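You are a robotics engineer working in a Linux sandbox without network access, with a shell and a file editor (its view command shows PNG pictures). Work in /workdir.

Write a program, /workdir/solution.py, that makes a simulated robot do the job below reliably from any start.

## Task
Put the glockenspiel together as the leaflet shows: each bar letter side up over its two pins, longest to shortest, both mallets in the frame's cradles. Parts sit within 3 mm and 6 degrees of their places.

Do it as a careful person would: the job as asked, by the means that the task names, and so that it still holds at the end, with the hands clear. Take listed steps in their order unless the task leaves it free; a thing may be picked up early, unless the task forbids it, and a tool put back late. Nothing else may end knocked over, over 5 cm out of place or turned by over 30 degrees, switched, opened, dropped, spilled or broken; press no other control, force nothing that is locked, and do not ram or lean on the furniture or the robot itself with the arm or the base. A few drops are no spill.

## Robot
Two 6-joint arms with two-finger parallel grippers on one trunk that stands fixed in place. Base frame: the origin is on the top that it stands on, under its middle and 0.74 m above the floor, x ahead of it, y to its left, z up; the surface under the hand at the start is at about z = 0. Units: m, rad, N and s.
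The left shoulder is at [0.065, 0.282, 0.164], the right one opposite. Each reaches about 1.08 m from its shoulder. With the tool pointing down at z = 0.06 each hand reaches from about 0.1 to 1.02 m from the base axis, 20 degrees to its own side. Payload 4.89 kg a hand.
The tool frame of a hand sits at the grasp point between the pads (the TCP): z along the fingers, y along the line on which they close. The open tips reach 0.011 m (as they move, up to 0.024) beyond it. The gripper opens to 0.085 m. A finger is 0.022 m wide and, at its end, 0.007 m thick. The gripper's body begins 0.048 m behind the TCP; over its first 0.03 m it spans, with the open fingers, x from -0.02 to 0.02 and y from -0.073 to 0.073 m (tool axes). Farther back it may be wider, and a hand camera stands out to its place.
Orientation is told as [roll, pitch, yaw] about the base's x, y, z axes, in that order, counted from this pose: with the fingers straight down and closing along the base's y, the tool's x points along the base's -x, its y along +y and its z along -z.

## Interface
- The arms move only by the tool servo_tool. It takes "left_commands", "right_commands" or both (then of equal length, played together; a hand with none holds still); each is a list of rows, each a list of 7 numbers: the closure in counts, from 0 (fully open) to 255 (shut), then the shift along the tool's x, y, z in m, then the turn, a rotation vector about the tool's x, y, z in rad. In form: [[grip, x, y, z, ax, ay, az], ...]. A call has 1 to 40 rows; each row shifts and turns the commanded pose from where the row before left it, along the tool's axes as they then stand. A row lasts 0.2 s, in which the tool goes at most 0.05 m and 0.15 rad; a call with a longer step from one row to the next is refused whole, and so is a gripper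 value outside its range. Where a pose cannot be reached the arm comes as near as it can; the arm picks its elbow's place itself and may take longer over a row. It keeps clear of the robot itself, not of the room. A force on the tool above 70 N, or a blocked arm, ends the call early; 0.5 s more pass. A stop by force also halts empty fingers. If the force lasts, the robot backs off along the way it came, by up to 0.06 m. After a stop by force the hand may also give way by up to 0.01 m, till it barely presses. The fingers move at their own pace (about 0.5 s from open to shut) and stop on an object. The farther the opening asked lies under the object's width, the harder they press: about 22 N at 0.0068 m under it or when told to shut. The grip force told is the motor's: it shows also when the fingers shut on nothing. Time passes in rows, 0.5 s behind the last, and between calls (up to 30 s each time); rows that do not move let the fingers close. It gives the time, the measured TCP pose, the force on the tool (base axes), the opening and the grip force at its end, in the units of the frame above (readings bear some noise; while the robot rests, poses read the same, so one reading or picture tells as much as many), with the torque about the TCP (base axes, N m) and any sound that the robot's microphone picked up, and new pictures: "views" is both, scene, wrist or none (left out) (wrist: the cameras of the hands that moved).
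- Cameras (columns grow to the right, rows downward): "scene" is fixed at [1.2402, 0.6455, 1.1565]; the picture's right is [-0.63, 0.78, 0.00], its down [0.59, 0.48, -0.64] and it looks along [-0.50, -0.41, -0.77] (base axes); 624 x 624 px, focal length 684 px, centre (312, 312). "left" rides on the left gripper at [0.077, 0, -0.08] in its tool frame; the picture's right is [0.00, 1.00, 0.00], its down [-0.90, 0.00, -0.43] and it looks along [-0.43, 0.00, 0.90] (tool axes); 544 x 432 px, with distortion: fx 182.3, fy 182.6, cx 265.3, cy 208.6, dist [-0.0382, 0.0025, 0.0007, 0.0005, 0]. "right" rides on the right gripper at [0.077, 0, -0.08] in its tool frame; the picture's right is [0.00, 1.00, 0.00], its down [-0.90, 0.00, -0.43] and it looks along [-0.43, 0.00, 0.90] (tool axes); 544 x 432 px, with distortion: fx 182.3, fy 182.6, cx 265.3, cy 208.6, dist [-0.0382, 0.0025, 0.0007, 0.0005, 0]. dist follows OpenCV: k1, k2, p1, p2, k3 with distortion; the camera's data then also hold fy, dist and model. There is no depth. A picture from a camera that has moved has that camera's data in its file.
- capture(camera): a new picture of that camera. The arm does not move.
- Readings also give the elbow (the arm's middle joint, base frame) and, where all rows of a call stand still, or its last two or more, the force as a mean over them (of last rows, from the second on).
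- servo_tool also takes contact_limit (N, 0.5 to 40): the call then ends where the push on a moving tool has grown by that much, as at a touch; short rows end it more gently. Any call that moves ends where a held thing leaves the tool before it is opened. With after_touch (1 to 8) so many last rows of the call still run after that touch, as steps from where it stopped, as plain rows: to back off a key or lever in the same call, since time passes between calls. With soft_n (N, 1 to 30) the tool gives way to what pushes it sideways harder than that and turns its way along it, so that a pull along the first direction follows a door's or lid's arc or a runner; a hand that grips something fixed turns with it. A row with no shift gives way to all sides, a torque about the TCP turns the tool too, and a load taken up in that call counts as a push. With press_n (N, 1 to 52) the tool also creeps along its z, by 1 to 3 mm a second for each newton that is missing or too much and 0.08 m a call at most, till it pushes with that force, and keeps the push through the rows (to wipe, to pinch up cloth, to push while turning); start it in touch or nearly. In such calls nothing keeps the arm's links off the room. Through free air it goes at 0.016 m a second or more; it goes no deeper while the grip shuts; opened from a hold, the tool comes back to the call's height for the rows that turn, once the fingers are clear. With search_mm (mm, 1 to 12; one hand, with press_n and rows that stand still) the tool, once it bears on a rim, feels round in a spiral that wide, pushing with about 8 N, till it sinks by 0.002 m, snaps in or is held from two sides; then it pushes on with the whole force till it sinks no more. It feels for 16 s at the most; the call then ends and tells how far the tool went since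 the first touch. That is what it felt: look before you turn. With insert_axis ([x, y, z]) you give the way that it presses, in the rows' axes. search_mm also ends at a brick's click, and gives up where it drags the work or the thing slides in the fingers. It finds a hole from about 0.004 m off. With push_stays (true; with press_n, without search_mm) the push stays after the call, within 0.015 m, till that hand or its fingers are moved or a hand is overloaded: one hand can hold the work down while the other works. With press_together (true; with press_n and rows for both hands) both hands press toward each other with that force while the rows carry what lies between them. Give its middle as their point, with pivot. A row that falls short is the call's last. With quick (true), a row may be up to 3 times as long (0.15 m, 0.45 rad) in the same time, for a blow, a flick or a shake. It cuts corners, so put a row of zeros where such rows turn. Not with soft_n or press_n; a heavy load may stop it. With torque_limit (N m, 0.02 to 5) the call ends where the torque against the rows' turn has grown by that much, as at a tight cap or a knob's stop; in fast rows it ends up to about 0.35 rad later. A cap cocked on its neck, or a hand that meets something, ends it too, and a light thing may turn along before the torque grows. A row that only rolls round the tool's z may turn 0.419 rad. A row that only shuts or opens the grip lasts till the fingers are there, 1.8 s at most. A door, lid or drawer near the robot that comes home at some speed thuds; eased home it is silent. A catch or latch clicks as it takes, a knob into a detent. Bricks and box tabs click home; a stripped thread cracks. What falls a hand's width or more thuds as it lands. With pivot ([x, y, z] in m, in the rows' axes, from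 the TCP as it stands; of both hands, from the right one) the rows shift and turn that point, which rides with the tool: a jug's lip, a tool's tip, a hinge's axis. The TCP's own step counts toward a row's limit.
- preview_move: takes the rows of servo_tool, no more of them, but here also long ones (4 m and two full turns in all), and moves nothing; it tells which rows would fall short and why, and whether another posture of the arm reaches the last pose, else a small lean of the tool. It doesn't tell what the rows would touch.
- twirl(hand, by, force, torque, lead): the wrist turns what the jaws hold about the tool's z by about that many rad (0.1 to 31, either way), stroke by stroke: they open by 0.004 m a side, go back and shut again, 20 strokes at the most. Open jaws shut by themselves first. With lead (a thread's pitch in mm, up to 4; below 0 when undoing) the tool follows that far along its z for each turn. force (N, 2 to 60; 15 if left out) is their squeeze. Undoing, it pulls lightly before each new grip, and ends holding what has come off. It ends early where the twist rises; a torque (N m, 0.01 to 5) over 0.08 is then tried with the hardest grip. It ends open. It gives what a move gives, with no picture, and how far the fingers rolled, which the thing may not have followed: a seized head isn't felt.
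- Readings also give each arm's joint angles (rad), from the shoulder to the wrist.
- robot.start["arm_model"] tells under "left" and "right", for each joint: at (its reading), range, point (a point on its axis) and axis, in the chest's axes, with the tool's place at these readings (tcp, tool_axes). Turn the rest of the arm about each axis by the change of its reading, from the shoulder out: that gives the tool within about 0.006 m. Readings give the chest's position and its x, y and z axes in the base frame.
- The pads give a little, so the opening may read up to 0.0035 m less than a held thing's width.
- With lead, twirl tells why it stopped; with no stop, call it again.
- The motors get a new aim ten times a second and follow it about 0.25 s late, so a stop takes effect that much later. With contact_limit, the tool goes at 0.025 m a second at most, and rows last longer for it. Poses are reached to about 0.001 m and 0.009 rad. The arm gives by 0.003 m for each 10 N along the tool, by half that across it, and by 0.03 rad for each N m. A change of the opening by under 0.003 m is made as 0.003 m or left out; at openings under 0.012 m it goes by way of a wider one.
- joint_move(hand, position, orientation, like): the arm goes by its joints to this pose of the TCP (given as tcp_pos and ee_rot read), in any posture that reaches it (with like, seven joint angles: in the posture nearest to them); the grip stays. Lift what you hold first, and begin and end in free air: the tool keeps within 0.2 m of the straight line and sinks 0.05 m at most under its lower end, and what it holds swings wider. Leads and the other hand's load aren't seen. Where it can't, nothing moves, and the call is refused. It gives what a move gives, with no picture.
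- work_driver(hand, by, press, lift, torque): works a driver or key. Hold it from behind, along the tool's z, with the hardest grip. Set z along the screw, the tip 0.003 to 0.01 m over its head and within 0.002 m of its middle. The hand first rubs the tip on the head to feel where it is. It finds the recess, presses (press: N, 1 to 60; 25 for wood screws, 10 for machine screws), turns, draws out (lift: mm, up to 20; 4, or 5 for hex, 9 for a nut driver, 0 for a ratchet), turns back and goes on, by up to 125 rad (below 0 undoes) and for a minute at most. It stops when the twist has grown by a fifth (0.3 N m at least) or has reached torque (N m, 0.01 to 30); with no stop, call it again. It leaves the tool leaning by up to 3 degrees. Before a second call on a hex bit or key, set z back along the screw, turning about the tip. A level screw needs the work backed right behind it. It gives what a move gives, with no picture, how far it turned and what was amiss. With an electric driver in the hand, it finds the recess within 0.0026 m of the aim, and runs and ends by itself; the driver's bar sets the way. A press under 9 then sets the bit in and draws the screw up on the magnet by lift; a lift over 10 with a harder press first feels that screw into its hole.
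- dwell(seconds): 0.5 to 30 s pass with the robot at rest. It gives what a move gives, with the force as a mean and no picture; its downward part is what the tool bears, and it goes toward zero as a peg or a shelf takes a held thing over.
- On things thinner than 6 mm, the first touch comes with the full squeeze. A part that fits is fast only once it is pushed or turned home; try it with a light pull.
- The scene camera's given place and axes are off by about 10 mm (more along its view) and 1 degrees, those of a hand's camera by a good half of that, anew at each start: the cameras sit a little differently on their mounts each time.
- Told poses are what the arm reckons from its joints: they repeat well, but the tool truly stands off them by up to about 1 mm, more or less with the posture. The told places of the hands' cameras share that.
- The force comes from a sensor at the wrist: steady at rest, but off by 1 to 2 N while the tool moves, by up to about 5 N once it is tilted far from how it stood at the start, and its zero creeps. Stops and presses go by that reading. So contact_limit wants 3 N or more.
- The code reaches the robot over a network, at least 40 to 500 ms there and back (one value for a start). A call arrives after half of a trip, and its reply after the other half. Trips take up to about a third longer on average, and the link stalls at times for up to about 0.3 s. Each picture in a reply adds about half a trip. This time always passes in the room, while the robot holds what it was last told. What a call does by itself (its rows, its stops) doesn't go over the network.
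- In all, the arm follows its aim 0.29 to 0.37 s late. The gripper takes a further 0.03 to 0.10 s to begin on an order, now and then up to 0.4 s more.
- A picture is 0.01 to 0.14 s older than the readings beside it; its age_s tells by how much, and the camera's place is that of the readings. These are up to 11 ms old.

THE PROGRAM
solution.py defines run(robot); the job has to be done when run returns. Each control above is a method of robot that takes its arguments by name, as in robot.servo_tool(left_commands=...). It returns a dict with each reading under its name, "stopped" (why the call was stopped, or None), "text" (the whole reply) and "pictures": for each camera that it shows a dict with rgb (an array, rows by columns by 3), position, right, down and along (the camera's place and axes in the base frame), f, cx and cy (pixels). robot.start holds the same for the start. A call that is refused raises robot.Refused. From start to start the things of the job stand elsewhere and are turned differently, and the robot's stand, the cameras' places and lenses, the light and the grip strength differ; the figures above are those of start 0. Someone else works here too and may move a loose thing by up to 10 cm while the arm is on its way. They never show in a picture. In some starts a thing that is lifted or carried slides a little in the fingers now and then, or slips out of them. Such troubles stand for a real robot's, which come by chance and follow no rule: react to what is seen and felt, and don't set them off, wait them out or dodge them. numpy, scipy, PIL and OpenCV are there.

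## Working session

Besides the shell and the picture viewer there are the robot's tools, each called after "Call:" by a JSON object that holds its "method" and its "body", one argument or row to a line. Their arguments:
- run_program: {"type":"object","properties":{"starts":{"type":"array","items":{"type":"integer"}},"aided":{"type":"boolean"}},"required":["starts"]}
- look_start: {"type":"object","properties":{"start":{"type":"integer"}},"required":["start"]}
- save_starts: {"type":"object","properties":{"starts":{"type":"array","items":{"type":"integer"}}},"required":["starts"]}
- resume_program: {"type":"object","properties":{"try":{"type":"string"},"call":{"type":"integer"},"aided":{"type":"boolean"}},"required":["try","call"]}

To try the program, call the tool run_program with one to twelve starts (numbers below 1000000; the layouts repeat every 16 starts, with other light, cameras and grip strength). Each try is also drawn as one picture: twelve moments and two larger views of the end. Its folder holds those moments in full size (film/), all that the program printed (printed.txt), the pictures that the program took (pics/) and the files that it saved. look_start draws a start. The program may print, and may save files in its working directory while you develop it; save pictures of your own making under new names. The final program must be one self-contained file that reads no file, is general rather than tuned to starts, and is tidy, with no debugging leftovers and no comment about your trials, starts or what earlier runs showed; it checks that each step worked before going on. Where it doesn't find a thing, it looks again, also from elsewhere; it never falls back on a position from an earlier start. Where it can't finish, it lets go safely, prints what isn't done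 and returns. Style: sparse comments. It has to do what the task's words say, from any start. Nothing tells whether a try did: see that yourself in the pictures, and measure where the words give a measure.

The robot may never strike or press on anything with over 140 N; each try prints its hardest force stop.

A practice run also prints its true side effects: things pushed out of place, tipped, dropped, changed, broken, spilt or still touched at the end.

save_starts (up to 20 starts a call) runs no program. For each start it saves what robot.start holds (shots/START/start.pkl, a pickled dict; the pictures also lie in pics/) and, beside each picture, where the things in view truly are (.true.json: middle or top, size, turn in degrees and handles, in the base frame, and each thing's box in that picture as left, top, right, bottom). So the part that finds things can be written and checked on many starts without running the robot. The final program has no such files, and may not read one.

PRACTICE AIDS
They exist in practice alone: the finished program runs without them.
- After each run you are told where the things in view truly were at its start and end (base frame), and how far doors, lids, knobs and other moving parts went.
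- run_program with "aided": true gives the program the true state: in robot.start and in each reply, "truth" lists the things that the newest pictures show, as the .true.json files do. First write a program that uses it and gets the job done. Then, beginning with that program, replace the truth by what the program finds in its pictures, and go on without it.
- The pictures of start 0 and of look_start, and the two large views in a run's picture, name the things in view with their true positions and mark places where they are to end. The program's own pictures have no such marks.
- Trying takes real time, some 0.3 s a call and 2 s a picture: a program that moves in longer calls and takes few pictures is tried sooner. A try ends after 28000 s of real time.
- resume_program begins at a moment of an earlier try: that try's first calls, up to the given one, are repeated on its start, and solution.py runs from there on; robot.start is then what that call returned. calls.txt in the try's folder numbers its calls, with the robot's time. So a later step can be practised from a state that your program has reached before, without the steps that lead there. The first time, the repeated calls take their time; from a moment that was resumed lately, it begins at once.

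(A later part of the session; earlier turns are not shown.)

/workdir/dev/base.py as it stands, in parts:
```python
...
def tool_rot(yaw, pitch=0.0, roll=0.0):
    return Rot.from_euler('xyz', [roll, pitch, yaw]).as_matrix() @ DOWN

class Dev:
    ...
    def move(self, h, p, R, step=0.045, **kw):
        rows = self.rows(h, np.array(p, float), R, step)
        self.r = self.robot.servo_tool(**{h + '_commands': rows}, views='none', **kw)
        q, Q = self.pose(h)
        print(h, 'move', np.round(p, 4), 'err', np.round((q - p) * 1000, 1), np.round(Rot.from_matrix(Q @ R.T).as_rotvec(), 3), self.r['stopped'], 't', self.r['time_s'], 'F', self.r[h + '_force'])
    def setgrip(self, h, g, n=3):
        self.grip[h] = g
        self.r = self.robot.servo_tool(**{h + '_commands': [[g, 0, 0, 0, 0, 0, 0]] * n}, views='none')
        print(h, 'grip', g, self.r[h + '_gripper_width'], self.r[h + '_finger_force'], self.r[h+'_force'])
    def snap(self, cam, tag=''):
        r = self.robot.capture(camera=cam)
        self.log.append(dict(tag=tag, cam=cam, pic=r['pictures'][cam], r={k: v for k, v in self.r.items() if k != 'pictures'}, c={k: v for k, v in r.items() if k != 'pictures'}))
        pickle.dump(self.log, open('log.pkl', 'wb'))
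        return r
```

Call:
{"method": "run_program", "body": {
  "starts": [0],
  "aided": true
}}

```text
start 0: the program ran to its end; ended at 44 s after 41 calls; force stops 0; side effects: none; picture: runs/003_start0/film.png
truly, at the start (base frame, m): glockenspiel frame middle [0.464, 0.093, 0.031], turned 90.0 degrees; long red tone bar middle [0.451, -0.264, 0.023], turned -175.0 degrees; long orange tone bar middle [0.441, 0.467, 0.023], turned 176.0 degrees; long yellow tone bar middle [0.595, -0.251, 0.023], turned -175.0 degrees; long green tone bar middle [0.584, 0.457, 0.023], turned 176.0 degrees; long teal tone bar middle [0.356, -0.272, 0.023], turned -175.0 degrees; long blue tone bar middle [0.499, -0.26, 0.023], turned -175.0 degrees; long purple tone bar middle [0.488, 0.463, 0.023], turned 176.0 degrees; short red tone bar middle [0.404, -0.268, 0.023], turned -175.0 degrees; short orange tone bar middle [0.345, 0.474, 0.023], turned 176.0 degrees; short yellow tone bar middle [0.643, -0.247, 0.023], turned -175.0 degrees; short green tone bar middle [0.393, 0.47, 0.023], turned 176.0 degrees; short teal tone bar middle [0.536, 0.46, 0.023], turned 176.0 degrees; short blue tone bar middle [0.547, -0.256, 0.023], turned -175.0 degrees; red-headed mallet middle [0.638, 0.086, 0.031], turned 96.0 degrees; red-headed mallet middle [0.601, 0.083, 0.031], turned -84.0 degrees
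truly, at the end (base frame, m): glockenspiel frame middle [0.464, 0.093, 0.031], turned 90.0 degrees; long red tone bar middle [0.451, -0.264, 0.023], turned -175.0 degrees; long orange tone bar middle [0.441, 0.467, 0.023], turned 176.0 degrees; long yellow tone bar middle [0.595, -0.251, 0.023], turned -175.0 degrees; long green tone bar middle [0.584, 0.457, 0.023], turned 176.0 degrees; long teal tone bar middle [0.356, -0.272, 0.023], turned -175.0 degrees; long blue tone bar middle [0.499, -0.26, 0.023], turned -175.0 degrees; long purple tone bar middle [0.488, 0.463, 0.023], turned 176.0 degrees; short red tone bar middle [0.404, -0.268, 0.023], turned -175.0 degrees; short orange tone bar middle [0.345, 0.474, 0.023], turned 176.0 degrees; short yellow tone bar middle [0.643, -0.247, 0.023], turned -175.0 degrees; short green tone bar middle [0.393, 0.47, 0.023], turned 176.0 degrees; short teal tone bar middle [0.536, 0.46, 0.023], turned 176.0 degrees; short blue tone bar middle [0.547, -0.256, 0.023], turned -175.0 degrees; red-headed mallet middle [0.638, 0.086, 0.031], turned 96.0 degrees; red-headed mallet middle [0.601, 0.083, 0.031], turned -84.0 degrees
right move [ 0.5  -0.3   0.25] err [-0.4 -0.3 -0.2] [ 0.004 -0.    -0.002] None t 1.8 F [-0.1, 0.1, -0.1]
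left move [0.5   0.193 0.25 ] err [-0.2 -0.1 -0.4] [0.004 0.    0.   ] None t 3.1 F [-0.1, 0.5, -0.4]
taken
dict_keys(['stopped', 'text', 'taken', 'truth', 'pictures'])
left move [0.514 0.193 0.13 ] err [-0.1 -0.3  0.4] [-0.005  0.002  0.   ] None t 4.6 F [-0.3, 0.2, 0.5]
left move [0.514 0.093 0.13 ] err [-0.1 -0.3 -0.6] [0.002 0.002 0.002] None t 6.1 F [-0.5, 1.1, -0.4]
left move [ 0.514 -0.007  0.13 ] err [0.  0.1 0.4] [ 0.    -0.001  0.002] None t 7.6 F [-0.3, 0.6, -0.2]
left move [ 0.464 -0.007  0.1  ] err [ 0.5  1.1 -0.4] [-0.002 -0.005  0.002] None t 8.9 F [0.4, 0.0, 0.4]
left move [0.464 0.193 0.1  ] err [ 0.9 -0.2  0.2] [-0.002  0.    -0.007] None t 10.9 F [-0.7, 0.2, -0.3]
left move [0.584 0.143 0.1  ] err [ 0.2 -0.1 -0.5] [0.007 0.005 0.002] None t 12.4 F [-0.8, 0.0, -0.3]
left move [0.584 0.043 0.1  ] err [-0.8 -0.3  0.6] [ 0.    -0.002  0.002] None t 13.9 F [-1.0, 0.7, -0.2]
left move [0.684 0.093 0.1  ] err [ 0.9 -0.4 -0.6] [-0.003 -0.     0.002] None t 15.4 F [-0.5, 0.5, 0.0]
left move [0.5   0.093 0.2  ] err [-0.7  1.4  0.1] [-0.005 -0.002 -0.007] None t 17.3 F [-0.2, 0.6, -0.5]
left move [0.5   0.093 0.2  ] err [0.  0.7 0.3] [-0.     0.002  0.001] None t 20.3 F [-0.2, 0.2, -0.5]
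left move [0.434 0.093 0.1  ] err [-0.2  0.   0. ] [0.    0.    0.003] None t 21.8 F [0.0, 0.3, 0.3]
left move [0.534 0.093 0.1  ] err [ 0.1 -0.3 -0.4] [ 0.007  0.    -0.004] None t 23.3 F [-1.0, 0.7, -0.1]
left move [0.5   0.093 0.2  ] err [0.3 0.3 0.4] [-0.002 -0.     0.004] None t 24.8 F [-0.2, 0.2, -0.6]
left move [0.5   0.143 0.2  ] err [ 0.3 -0.1  0.2] [ 0.    -0.002 -0.002] None t 27.7 F [-0.5, 0.1, -0.4]
left move [0.38  0.193 0.12 ] err [ 0.  -0.2  0.6] [-0.001 -0.002 -0.001] None t 29.4 F [0.6, 0.1, -0.3]
right grip 60 0.0653 0.0 [-0.3, -0.1, 0.3]
right grip 120 0.0451 0.0 [-0.1, 0.1, 0.3]
right grip 150 0.0353 0.2 [-0.1, 0.3, 0.3]
right grip 170 0.0281 0.0 [-0.3, 0.4, 0.3]
right grip 180 0.0252 0.0 [-0.3, 0.3, 0.3]
right grip 190 0.0221 0.0 [-0.5, 0.1, 0.1]
right grip 220 0.012 0.2 [-0.2, 0.3, 0.1]
right grip 255 0.0 17.4 [-0.3, 0.5, 0.1]
right grip 0 0.0852 0.1 [-0.3, 0.1, 0.1]
```

```bash
cd /workdir; ls runs/003_start0 runs/003_start0/pics; head -20 runs/003_start0/calls.txt; cat > dev/mont.py <<'EOF'
import cv2, numpy as np, sys
def mont(ims, cols, out, scale=1.0):
    ims=[cv2.resize(i,None,fx=scale,fy=scale,interpolation=cv2.INTER_CUBIC if scale>1 else cv2.INTER_AREA) if scale!=1 else i for i in ims]
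    h=max(i.shape[0] for i in ims); w=max(i.shape[1] for i in ims)
    rows=(len(ims)+cols-1)//cols
    M=np.zeros((rows*h,cols*w,3),np.uint8)
    for k,i in enumerate(ims):
        M[k//cols*h:k//cols*h+i.shape[0],k%cols*w:k%cols*w+i.shape[1]]=i
    cv2.imwrite(out,M)
EOF
python3 -c "
import sys; sys.path.insert(0,'dev')
from mont import *
import pickle
L=pickle.load(open('runs/003_start0/log.pkl','rb'))
ims=[l['pic']['rgb'][...,::-1].copy() for l in L]
mont(ims[:9],3,'v/a.png'); mont(ims[9:14],3,'v/b.png')
"
```

```text
runs/003_start0:
calls.txt
film
film.png
log.pkl
pics
printed.txt
solution.py

runs/003_start0/pics:
000_left.json
000_left.png
000_right.json
000_right.png
000_scene.json
000_scene.png
003_left.json
003_left.png
005_left.json
005_left.png
008_left.json
008_left.png
010_left.json
010_left.png
012_left.json
012_left.png
014_left.json
014_left.png
017_left.json
017_left.png
019_left.json
019_left.png
021_left.json
021_left.png
025_left.json
025_left.png
027_left.json
027_left.png
029_left.json
029_left.png
033_left.json
033_left.png
035_left.json
035_left.png
036_scene.json
036_scene.png
1 1.8 s servo_tool
2 3.1 s servo_tool
3 3.2 s capture
4 4.6 s servo_tool
5 4.7 s capture
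6 6.1 s servo_tool
7 6.2 s capture
8 7.6 s servo_tool
9 7.7 s capture
10 8.9 s servo_tool
11 9.1 s capture
12 10.9 s servo_tool
13 11.0 s capture
14 12.4 s servo_tool
15 12.5 s capture
16 13.9 s servo_tool
17 14.0 s capture
18 15.4 s servo_tool
19 15.5 s capture
20 17.3 s servo_tool
```

View /workdir/v/a.png

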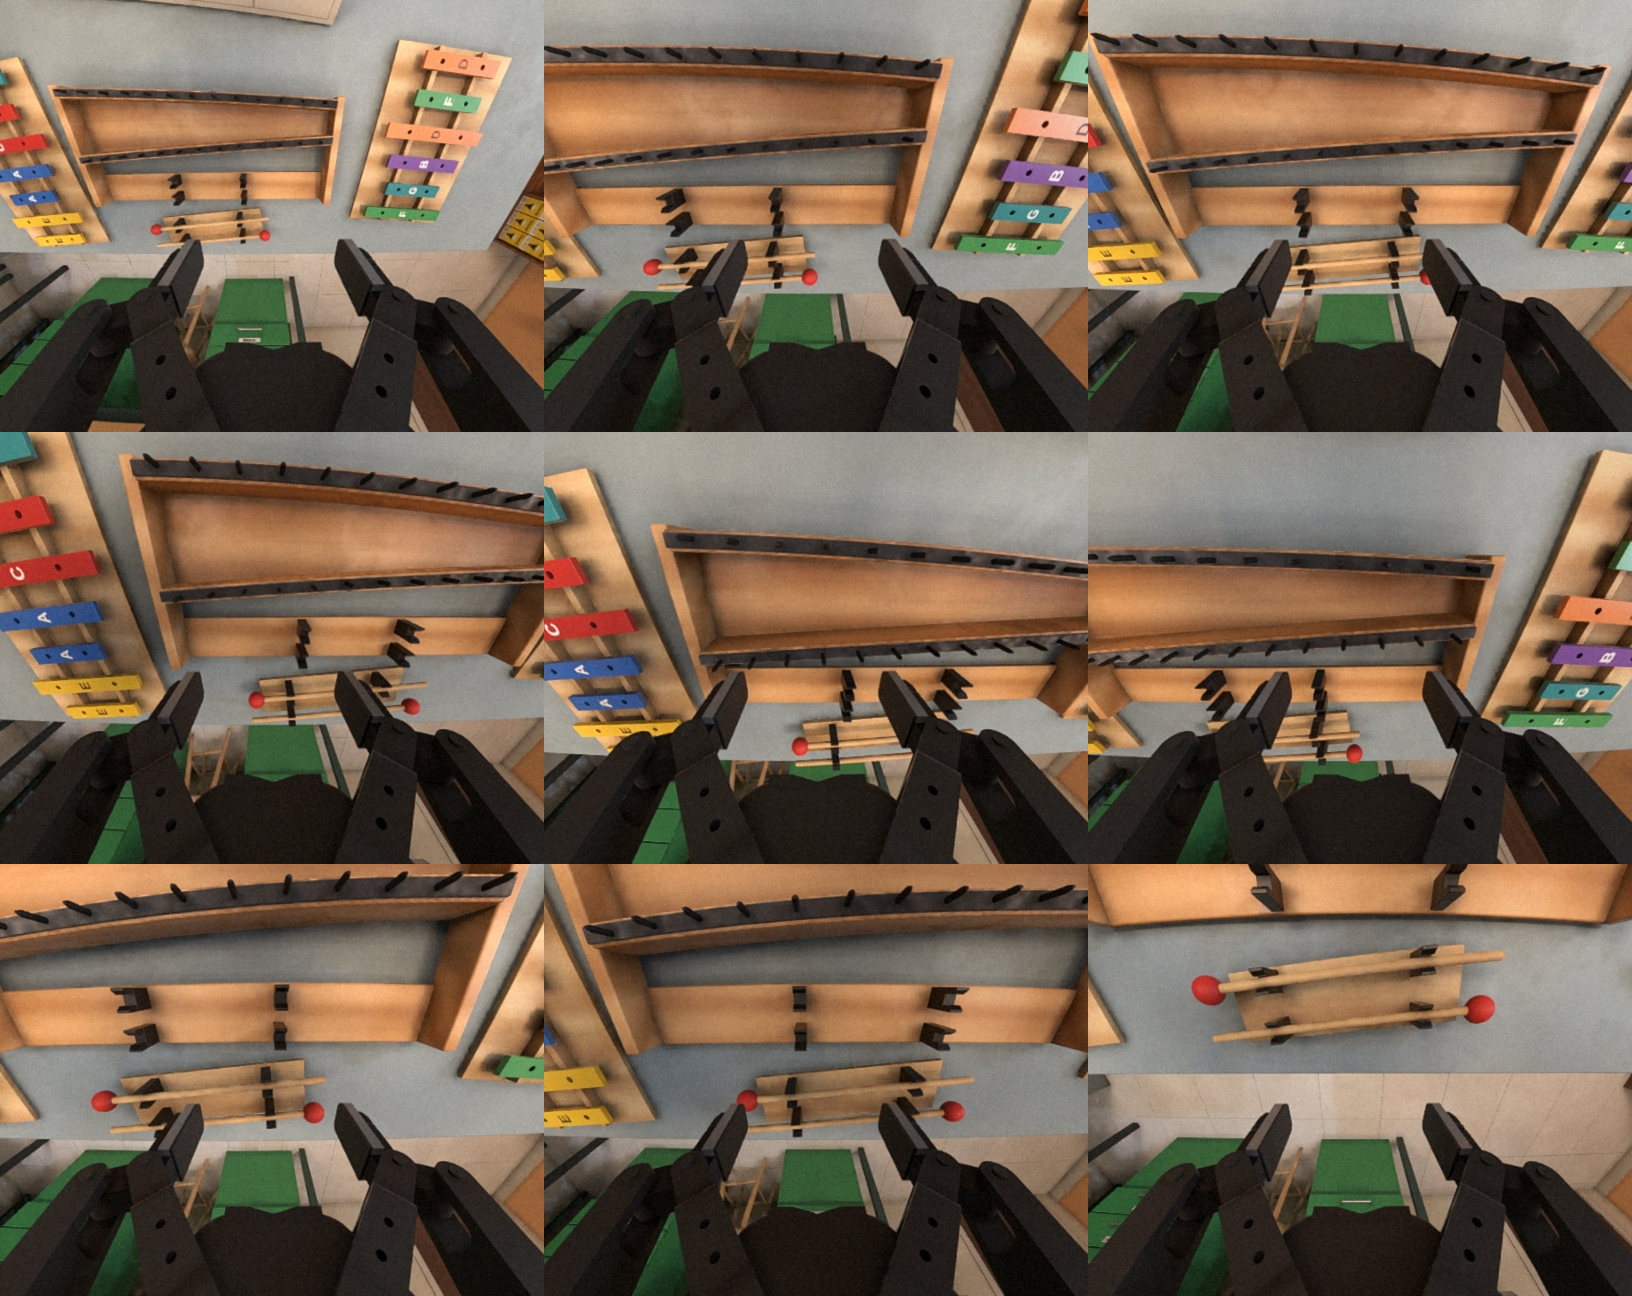

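View /workdir/v/b.png

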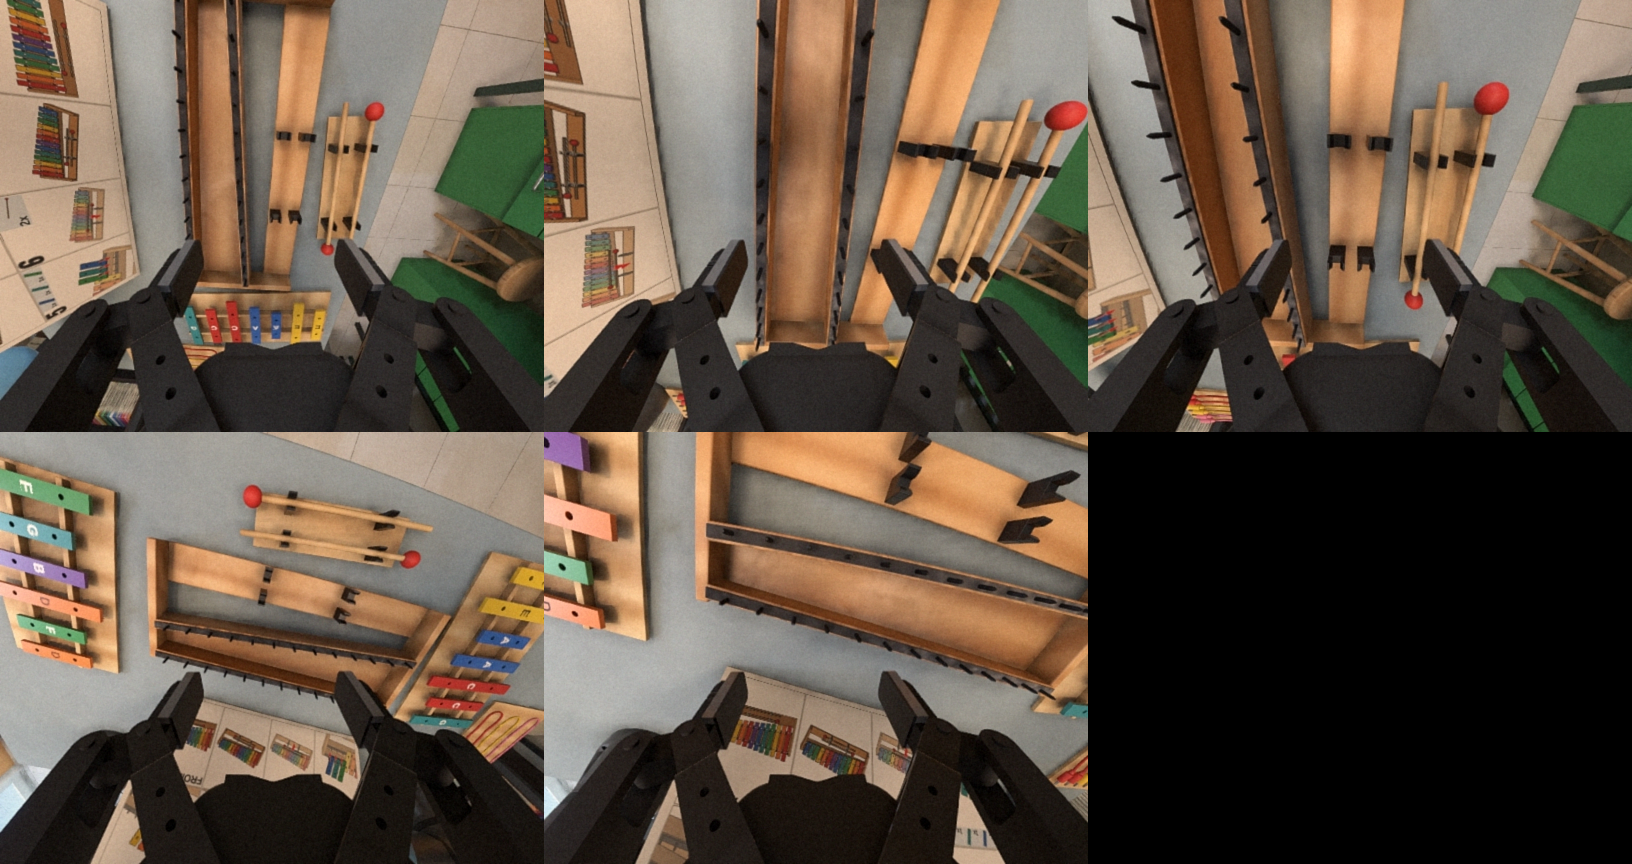

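```bash
cd /workdir; python3 -c "
import sys; sys.path.insert(0,'dev')
from mont import *
import pickle
L=pickle.load(open('runs/003_start0/log.pkl','rb'))
ims=[l['pic']['rgb'][...,::-1].copy() for l in L]
a=cv2.rotate(ims[9][0:250,0:120],cv2.ROTATE_90_CLOCKWISE); b=cv2.rotate(ims[10][70:320,0:120],cv2.ROTATE_90_CLOCKWISE)
mont([a,b],1,'v/a.png',4.5)
for l in L[:14]:
    r=l['r']; p=l['pic']
    from scipy.spatial.transform import Rotation as Rot
    R=Rot.from_euler('xyz',r['left_ee_rot']).as_matrix()@np.diag([-1,1,-1.])
    C=np.array([p['right'],p['down'],p['along']]).T
    print(np.round(R.T@(p['position']-np.array(r['left_tcp_pos']))*1000,1), np.round(Rot.from_matrix(R.T@C).as_rotvec(),4), p['age_s'])
print(L[0]['c'].keys())
"
```

```text
[ 77.6  -1.3 -78.5] [-0.3466 -0.3501  1.5417] 0.025
[ 77.5  -0.9 -78.5] [-0.3483 -0.349   1.5425] 0.041
[ 77.7  -0.8 -78.9] [-0.3471 -0.3509  1.543 ] 0.031
[ 77.6  -1.  -78.6] [-0.3494 -0.3514  1.5431] 0.02
[ 78.   -1.3 -78.9] [-0.3477 -0.3486  1.543 ] 0.033
[ 77.2  -1.2 -78.7] [-0.3505 -0.3464  1.544 ] 0.044
[ 77.4  -1.  -78.9] [-0.3481 -0.3509  1.5433] 0.037
[ 77.3  -0.7 -79. ] [-0.3479 -0.3502  1.543 ] 0.03
[ 77.9  -0.7 -78.4] [-0.3491 -0.3501  1.5431] 0.033
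[ 75.7  -0.8 -78.8] [-0.3494 -0.348   1.5418] 0.023
[ 75.7  -0.5 -78.8] [-0.3481 -0.3492  1.5419] 0.046
[ 75.7  -0.2 -78.7] [-0.3495 -0.3487  1.5438] 0.049
[ 76.1   0.7 -78.6] [-0.3503 -0.3495  1.5423] 0.018
[ 75.8   1.  -78.5] [-0.3487 -0.3495  1.5419] 0.022
dict_keys(['stopped', 'text', 'taken', 'truth'])
```

View /workdir/v/a.png

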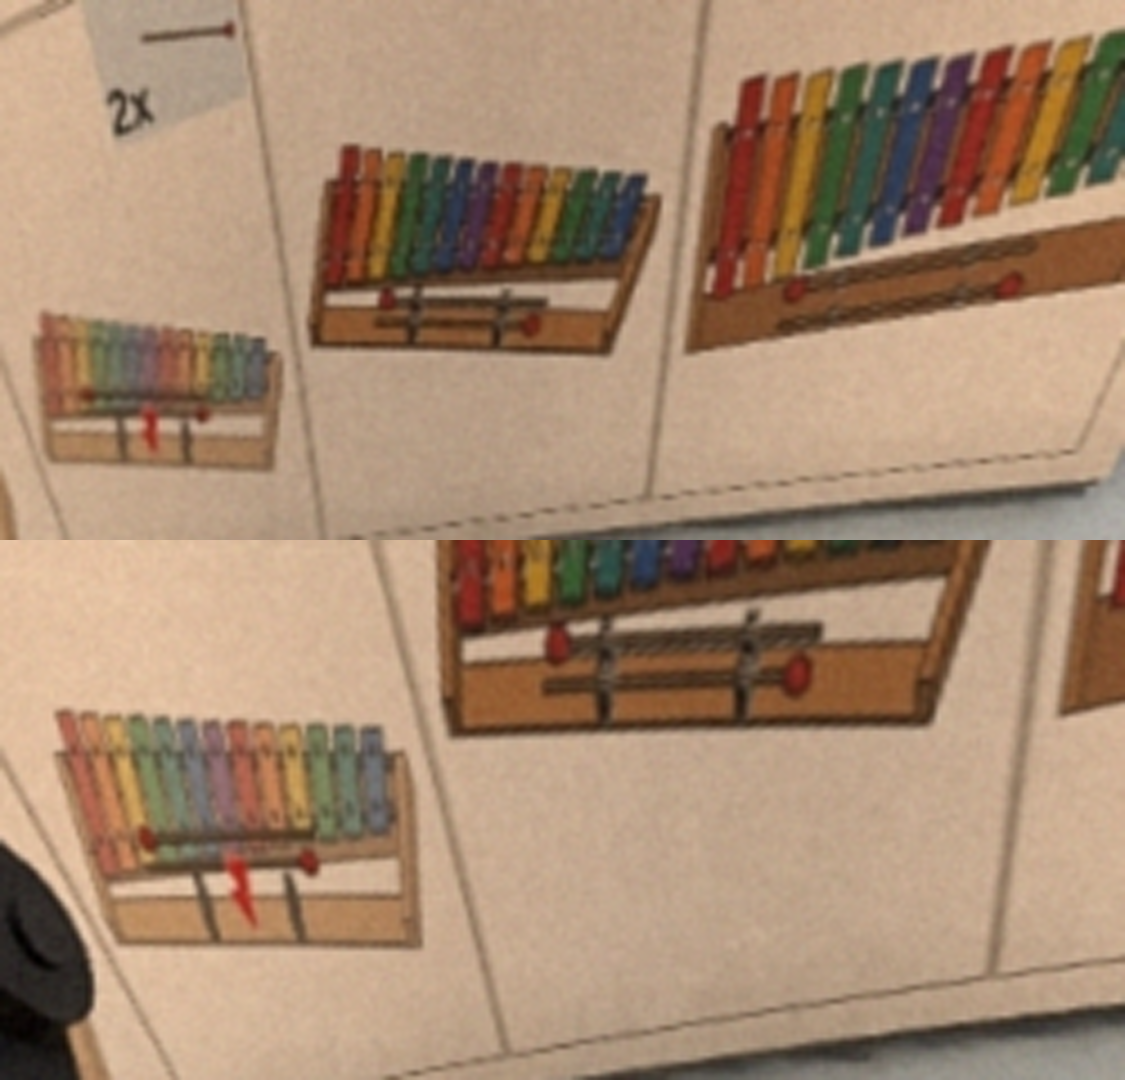

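View /workdir/runs/003_start0/film.png

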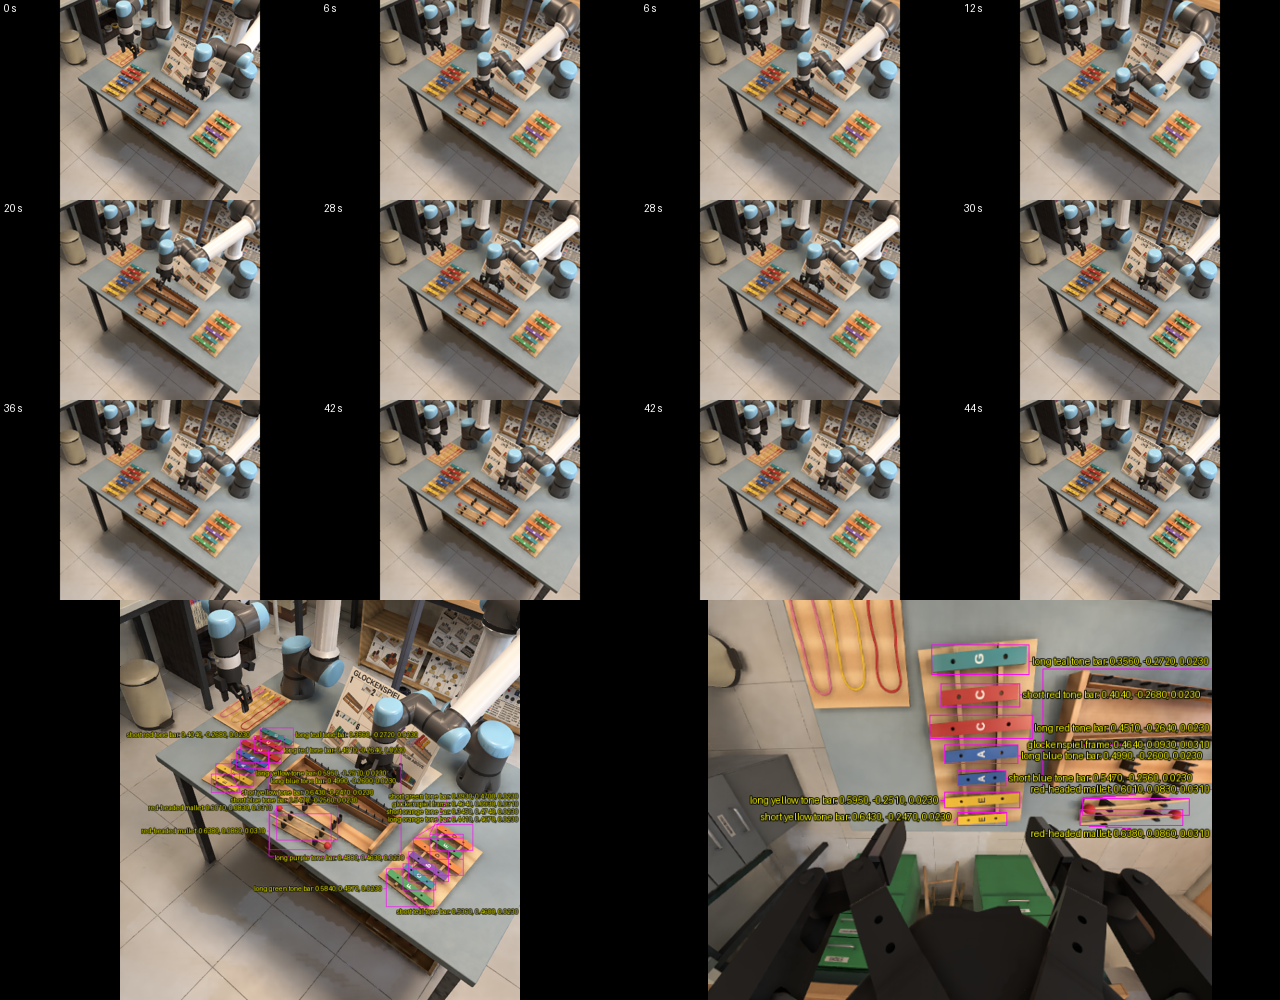

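```bash
cd /workdir; ls runs/003_start0/film; python3 -c "
import pickle
L=pickle.load(open('runs/003_start0/log.pkl','rb'))
print(L[0]['r']['text']); print(L[0]['r'].keys()); print(L[3]['c']['truth'][:3])
"
```

```text
00_0s.png
01_6s.png
02_6s.png
03_12s.png
04_20s.png
05_28s.png
06_28s.png
07_30s.png
08_36s.png
09_42s.png
10_42s.png
11_44s.png
time_s: 3.1
left_tcp_pos: [0.4998, 0.1929, 0.2496]
left_ee_rot: [0.004, 0.0, 0.0]
left_force: [-0.1, 0.5, -0.4]
left_ft_torque: [-0.08, -0.02, 0.02]
left_gripper_width: 0.0852
left_finger_force: 0.2
left_joint angles: [0.204, -0.007, 0.0, 1.827, 1.82, 1.574, 0.204]
left_elbow: [0.056, 0.4141, 0.5888]
right_tcp_pos: [0.4997, -0.3001, 0.2497]
right_ee_rot: [0.0, 0.0, -0.002]
right_force: [0.1, -0.1, 0.3]
right_ft_torque: [0.01, 0.02, -0.01]
right_gripper_width: 0.0852
right_finger_force: 0.0
right_joint angles: [-0.033, -0.105, 0.0, 1.92, 1.815, 1.571, -0.03]
right_elbow: [0.016, -0.4119, 0.587]
left joints allow a turn about the tool's z of: [3.142, -2.793]
chest position: [0.0, 0.0, 0.1639]
chest axes: [[1.0, 0.0, 0.0], [0.0, 1.0, 0.0], [0.0, 0.0, 1.0]]
dict_keys(['stopped', 'text', 'time_s', 'left_tcp_pos', 'left_ee_rot', 'left_force', 'left_ft_torque', 'left_gripper_width', 'left_finger_force', 'left_joint angles', 'left_elbow', 'right_tcp_pos', 'right_ee_rot', 'right_force', 'right_ft_torque', 'right_gripper_width', 'right_finger_force', 'right_joint angles', 'right_elbow', "left joints allow a turn about the tool's z of", 'chest position', 'chest axes', 'truth'])
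[{'name': 'glockenspiel frame', 'centre': [0.464, 0.093, 0.031], 'size': [0.424, 0.192, 0.061], 'yaw': 90.0, 'tilt': 0, 'foot_top_z': [0.0, 0.061]}, {'name': 'long red tone bar', 'centre': [0.451, -0.264, 0.023], 'size': [0.022, 0.173, 0.006], 'yaw': -175.0, 'tilt': 0, 'foot_top_z': [0.02, 0.026]}, {'name': 'long orange tone bar', 'centre': [0.441, 0.467, 0.023], 'size': [0.022, 0.164, 0.006], 'yaw': 176.0, 'tilt': 0, 'foot_top_z': [0.02, 0.026]}]
```

```bash
cd /workdir && cat > dev/e2.py <<'EOF'
def run(robot):
    d = Dev(robot)
    T = {t['name']: t for t in robot.start['truth']}
    fx, fy, _ = T['glockenspiel frame']['centre']
    for h, nm in (('right', 'long blue tone bar'), ('left', 'long orange tone bar')):
        bx, by, _ = T[nm]['centre']
        for (x, y, z, yaw) in [(0.05, 0, 0.2, 0), (0.0, 0, 0.1, 0), (0.1, 0, 0.1, 0), (0.0, 0, 0.1, 1.57), (0.0, 0.06, 0.07, 1.57), (0.05, 0.0, 0.1, 0), (0.0, -0.03, 0.1, -1.57), (0, 0, 0.2, 0)]:
            d.move(h, [bx + x, by + y, z], tool_rot(yaw))
            if z != 0.2 or x: d.snap(h)
    h = 'right'
    t = T['long red tone bar']
    bx, by, _ = t['centre']
    yaw = np.radians(t['yaw'] + 360 - 90)
    d.grip[h] = 140
    d.move(h, [bx, by, 0.08], tool_rot(yaw)); d.snap(h)
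    d.move(h, [bx, by, 0.043], tool_rot(yaw), step=0.01); d.snap(h)
    d.setgrip(h, 255); d.snap(h)
    d.move(h, [bx, by, 0.12], tool_rot(yaw), step=0.02); d.snap(h)
    d.move(h, [fx - 0.045, fy - 0.18, 0.12], tool_rot(0)); d.snap(h)
    d.move(h, [fx - 0.045, fy - 0.18, 0.092], tool_rot(0), step=0.01); d.snap(h)
    d.move(h, [fx - 0.045, fy - 0.09, 0.092], tool_rot(0), step=0.02); d.snap(h)
    d.move(h, [fx - 0.045, fy - 0.09, 0.12], tool_rot(0))
    d.move(h, [bx, by, 0.12], tool_rot(yaw))
    d.move(h, [bx, by, 0.05], tool_rot(yaw), step=0.02)
    d.move(h, [bx, by, 0.035], tool_rot(yaw), step=0.003, contact_limit=4)
    print(d.r['text'])
    d.setgrip(h, 140)
    d.move(h, [bx, by, 0.2], tool_rot(yaw))
    d.move(h, [0.5, -0.35, 0.25], tool_rot(0))
    h = 'left'
    d.grip[h] = 255
    d.move(h, [fx, fy + 0.1, 0.2], tool_rot(-1.57))
    for (x, y, z, yaw) in [(-0.06, 0.1, 0.1, -1.57), (-0.08, 0.06, 0.09, -1.57), (-0.08, 0.0, 0.09, -1.57), (-0.0, -0.13, 0.09, -1.57), (-0.0, -0.13, 0.09, 0), (-0.06, -0.16, 0.1, 0), (0.05, 0.17, 0.09, 0), (0.0, 0.13, 0.09, 1.57), (0.07, -0.0, 0.08, 1.57), (0.1, -0.05, 0.08, 0)]:
        d.move(h, [fx + x, fy + y, z], tool_rot(yaw))
        d.snap(h)
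    for i in range(4):
        d.move(h, [fx + 0.1, fy, 0.1], tool_rot(0))
EOF
cat dev/base.py dev/e2.py > solution.py
```

```text
(no output)
```

Call:
{"method": "run_program", "body": {
  "starts": [0],
  "aided": true
}}

```text
start 0: the program ran to its end; ended at 97 s after 76 calls; force stops 0; side effects: none; picture: runs/004_start0/film.png
truly, at the start (base frame, m): glockenspiel frame middle [0.464, 0.093, 0.031], turned 90.0 degrees; long red tone bar middle [0.451, -0.264, 0.023], turned -175.0 degrees; long orange tone bar middle [0.441, 0.467, 0.023], turned 176.0 degrees; long yellow tone bar middle [0.595, -0.251, 0.023], turned -175.0 degrees; long green tone bar middle [0.584, 0.457, 0.023], turned 176.0 degrees; long teal tone bar middle [0.356, -0.272, 0.023], turned -175.0 degrees; long blue tone bar middle [0.499, -0.26, 0.023], turned -175.0 degrees; long purple tone bar middle [0.488, 0.463, 0.023], turned 176.0 degrees; short red tone bar middle [0.404, -0.268, 0.023], turned -175.0 degrees; short orange tone bar middle [0.345, 0.474, 0.023], turned 176.0 degrees; short yellow tone bar middle [0.643, -0.247, 0.023], turned -175.0 degrees; short green tone bar middle [0.393, 0.47, 0.023], turned 176.0 degrees; short teal tone bar middle [0.536, 0.46, 0.023], turned 176.0 degrees; short blue tone bar middle [0.547, -0.256, 0.023], turned -175.0 degrees; red-headed mallet middle [0.638, 0.086, 0.031], turned 96.0 degrees; red-headed mallet middle [0.601, 0.083, 0.031], turned -84.0 degrees
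truly, at the end (base frame, m): glockenspiel frame middle [0.464, 0.093, 0.031], turned 90.0 degrees; long red tone bar middle [0.451, -0.264, 0.023], turned -175.0 degrees; long orange tone bar middle [0.441, 0.467, 0.023], turned 176.0 degrees; long yellow tone bar middle [0.595, -0.251, 0.023], turned -175.0 degrees; long green tone bar middle [0.584, 0.457, 0.023], turned 176.0 degrees; long teal tone bar middle [0.356, -0.272, 0.023], turned -175.0 degrees; long blue tone bar middle [0.499, -0.26, 0.023], turned -175.0 degrees; long purple tone bar middle [0.488, 0.463, 0.023], turned 176.0 degrees; short red tone bar middle [0.404, -0.268, 0.023], turned -175.0 degrees; short orange tone bar middle [0.345, 0.474, 0.023], turned 176.0 degrees; short yellow tone bar middle [0.643, -0.247, 0.023], turned -175.0 degrees; short green tone bar middle [0.393, 0.47, 0.023], turned 176.0 degrees; short teal tone bar middle [0.536, 0.46, 0.023], turned 176.0 degrees; short blue tone bar middle [0.547, -0.256, 0.023], turned -175.0 degrees; red-headed mallet middle [0.638, 0.086, 0.031], turned 96.0 degrees; red-headed mallet middle [0.601, 0.083, 0.031], turned -84.0 degrees
ft_elbow: [-0.036, 0.3621, 0.5741]
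right_tcp_pos: [0.4509, -0.2645, 0.043]
right_ee_rot: [0.002, 0.002, 1.663]
right_force: [-0.4, 0.2, 1.2]
right_ft_torque: [-0.02, -0.07, 0.01]
right_gripper_width: 0.0221
right_finger_force: 22.1
right_joint angles: [0.056, 0.113, 0.0, 2.332, 2.443, 1.573, -1.607]
right_elbow: [0.1078, -0.41, 0.586]
right joints allow a turn about the tool's z of: [4.538, -1.396]
chest position: [0.0, 0.0, 0.1639]
chest axes: [[1.0, 0.0, 0.0], [0.0, 1.0, 0.0], [0.0, 0.0, 1.0]]
stopped in row 5 (right hand): the force on the tool changed by as much as was asked; the commanded pose now lies on the row's line, as far along as the tool got
right grip 140 0.0384 0.0 [-0.3, 0.3, 0.8]
right move [ 0.451 -0.264  0.2  ] err [-0.8  0.   0.7] [-0.002 -0.005 -0.003] None t 64.7 F [-0.4, 0.2, 0.0]
right move [ 0.5  -0.35  0.25] err [ 0.8  0.3 -0.6] [ 0.004  0.003 -0.   ] None t 67.8 F [-0.3, 0.2, 0.5]
left move [0.464 0.193 0.2  ] err [-0.2 -0.4 -0.3] [ 0.002  0.002 -0.001] None t 71.1 F [-0.8, 0.5, -0.3]
left move [0.404 0.193 0.1  ] err [0.1 0.2 0.5] [-0.005 -0.    -0.001] None t 72.5 F [0.0, 0.5, -0.1]
left move [0.384 0.153 0.09 ] err [-0.1  0.1 -1.4] [ 0.004 -0.005  0.001] None t 73.8 F [-0.6, 0.5, 0.0]
left move [0.384 0.093 0.09 ] err [ 0.6 -0.2  0. ] [-0.     0.002  0.001] None t 75.1 F [-0.5, 1.1, 0.0]
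left move [ 0.464 -0.037  0.09 ] err [-0.5 -0.2  0.4] [-0.     0.003  0.001] None t 76.8 F [-0.9, 0.8, -0.4]
left move [ 0.464 -0.037  0.09 ] err [-0.5 -0.1  0.3] [-0.    -0.002 -0.003] None t 80.2 F [-0.9, 1.0, -0.6]
left move [ 0.404 -0.067  0.1  ] err [ 0.4 -0.1  0.6] [-0.    -0.004 -0.003] None t 81.7 F [-0.4, 0.7, -0.3]
left move [0.514 0.263 0.09 ] err [-1.3  0.9 -0.7] [-0.003  0.004  0.004] None t 84.3 F [-0.4, 0.4, -0.7]
left move [0.464 0.223 0.09 ] err [0. 0. 0.] [ 0.005 -0.     0.001] None t 87.6 F [-0.2, 0.5, 0.0]
left move [0.534 0.093 0.08 ] err [-0.2 -0.3 -0.6] [ 0.007  0.002 -0.001] None t 89.3 F [-0.5, 1.1, 0.4]
left move [0.564 0.043 0.08 ] err [0.2 0.5 0.7] [-0.005  0.     0.   ] None t 92.6 F [-0.5, 0.7, 0.0]
left move [0.564 0.093 0.1  ] err [-0.2  0.1 -0.1] [-0.007 -0.002 -0.   ] None t 94.0 F [-0.2, -0.3, -0.3]
left move [0.564 0.093 0.1  ] err [-0.1 -0.1  0.1] [ 0.007 -0.002  0.002] None t 94.9 F [-0.1, 0.4, 0.0]
left move [0.564 0.093 0.1  ] err [-0.1 -0.1  0.1] [0.    0.005 0.   ] None t 95.9 F [-0.2, 0.2, -0.1]
left move [0.564 0.093 0.1  ] err [-0.1  0.   0. ] [-0.005  0.     0.   ] None t 96.8 F [-0.3, -0.1, -0.3]
```

```bash
cd /workdir; python3 -c "
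import sys; sys.path.insert(0,'dev')
from mont import *
import pickle
L=pickle.load(open('runs/004_start0/log.pkl','rb'))
ims=[l['pic']['rgb'][...,::-1].copy() for l in L]
print(len(ims))
mont([ims[i] for i in (1,3,4,14,16,17,18,19,20)],3,'v/a.png'); mont([ims[i] for i in (22,23,24,26,27,30)],3,'v/b.png')
"; grep -n "grip\|right move" runs/004_start0/printed.txt | head -40 | cut -c1-150
```

```text
31
1:right move [ 0.549 -0.26   0.2  ] err [-0.5  0.2 -0.1] [ 0.004  0.002 -0.002] None t 1.8 F [0.0, -0.1, 0.0]
2:right move [ 0.499 -0.26   0.1  ] err [ 0.6 -0.4 -0.3] [ 0.002 -0.    -0.002] None t 3.3 F [-0.2, 0.2, 0.5]
3:right move [ 0.599 -0.26   0.1  ] err [0.1 0.5 0.2] [-0.007 -0.     0.007] None t 4.8 F [-0.4, 0.2, 0.0]
4:right move [ 0.499 -0.26   0.1  ] err [-0.3  0.3  0.1] [ 0.003 -0.007 -0.003] None t 8.1 F [-0.2, 0.3, 0.5]
5:right move [ 0.499 -0.2    0.07 ] err [-0.4  0.2  0. ] [-0.002  0.005 -0.004] None t 9.6 F [-0.3, 0.3, 0.5]
6:right move [ 0.549 -0.26   0.1  ] err [ 0.4 -0.1 -0.6] [0.005 0.    0.002] None t 12.9 F [-0.7, 0.1, 0.1]
7:right move [ 0.499 -0.29   0.1  ] err [0.2 0.  0.7] [-0.     0.002  0.003] None t 16.2 F [-0.5, -0.2, -0.1]
8:right move [ 0.499 -0.26   0.2  ] err [-0.6  0.8  0.6] [-0.004 -0.007 -0.003] None t 19.5 F [-0.6, 0.1, 0.0]
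17:right move [ 0.451 -0.264  0.08 ] err [-0.2  0.2  0.2] [-0.002  0.004  0.004] None t 42.0 F [-0.4, -0.1, 1.0]
18:right move [ 0.451 -0.264  0.043] err [ 0.3 -0.2  0.1] [ 0.003  0.002 -0.005] None t 43.7 F [-0.3, 0.6, 0.8]
19:right grip 255 0.0221 22.2 [-0.5, 0.5, 0.2]
20:right move [ 0.451 -0.264  0.12 ] err [-0.2 -0.1  0.4] [ 0.002 -0.002  0.005] None t 47.3 F [0.0, 0.0, -0.5]
21:right move [ 0.419 -0.087  0.12 ] err [ 0.2  0.3 -0.9] [-0.005  0.002  0.   ] None t 50.6 F [-0.5, 0.0, -0.4]
22:right move [ 0.419 -0.087  0.092] err [ 0.3 -0.1  0.1] [-0.002 -0.004 -0.   ] None t 52.2 F [-0.5, 0.0, -0.1]
23:right move [0.419 0.003 0.092] err [ 0.1 -0.2  0.4] [ 0.005  0.002 -0.   ] None t 54.1 F [-0.4, 0.1, -0.4]
24:right move [0.419 0.003 0.12 ] err [-0.4 -0.3 -0.1] [-0.003  0.002  0.   ] None t 55.3 F [-0.3, 0.7, -0.8]
25:right move [ 0.451 -0.264  0.12 ] err [-0.4  0.4 -0.1] [ 0.003 -0.004 -0.003] None t 58.5 F [0.0, 0.5, -0.2]
26:right move [ 0.451 -0.264  0.05 ] err [ 0.  -0.1 -0.3] [-0.001  0.004 -0.004] None t 60.0 F [-0.1, -0.1, -0.6]
27:right move [ 0.451 -0.264  0.035] err [-0.1 -0.5  8. ] [-0.002  0.002  0.005] stopped in row 5 (right hand): the force on the tool changed by as mu
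33:left_gripper_width: 0.0852
41:right_gripper_width: 0.0221
49:right grip 140 0.0384 0.0 [-0.3, 0.3, 0.8]
50:right move [ 0.451 -0.264  0.2  ] err [-0.8  0.   0.7] [-0.002 -0.005 -0.003] None t 64.7 F [-0.4, 0.2, 0.0]
51:right move [ 0.5  -0.35  0.25] err [ 0.8  0.3 -0.6] [ 0.004  0.003 -0.   ] None t 67.8 F [-0.3, 0.2, 0.5]
```

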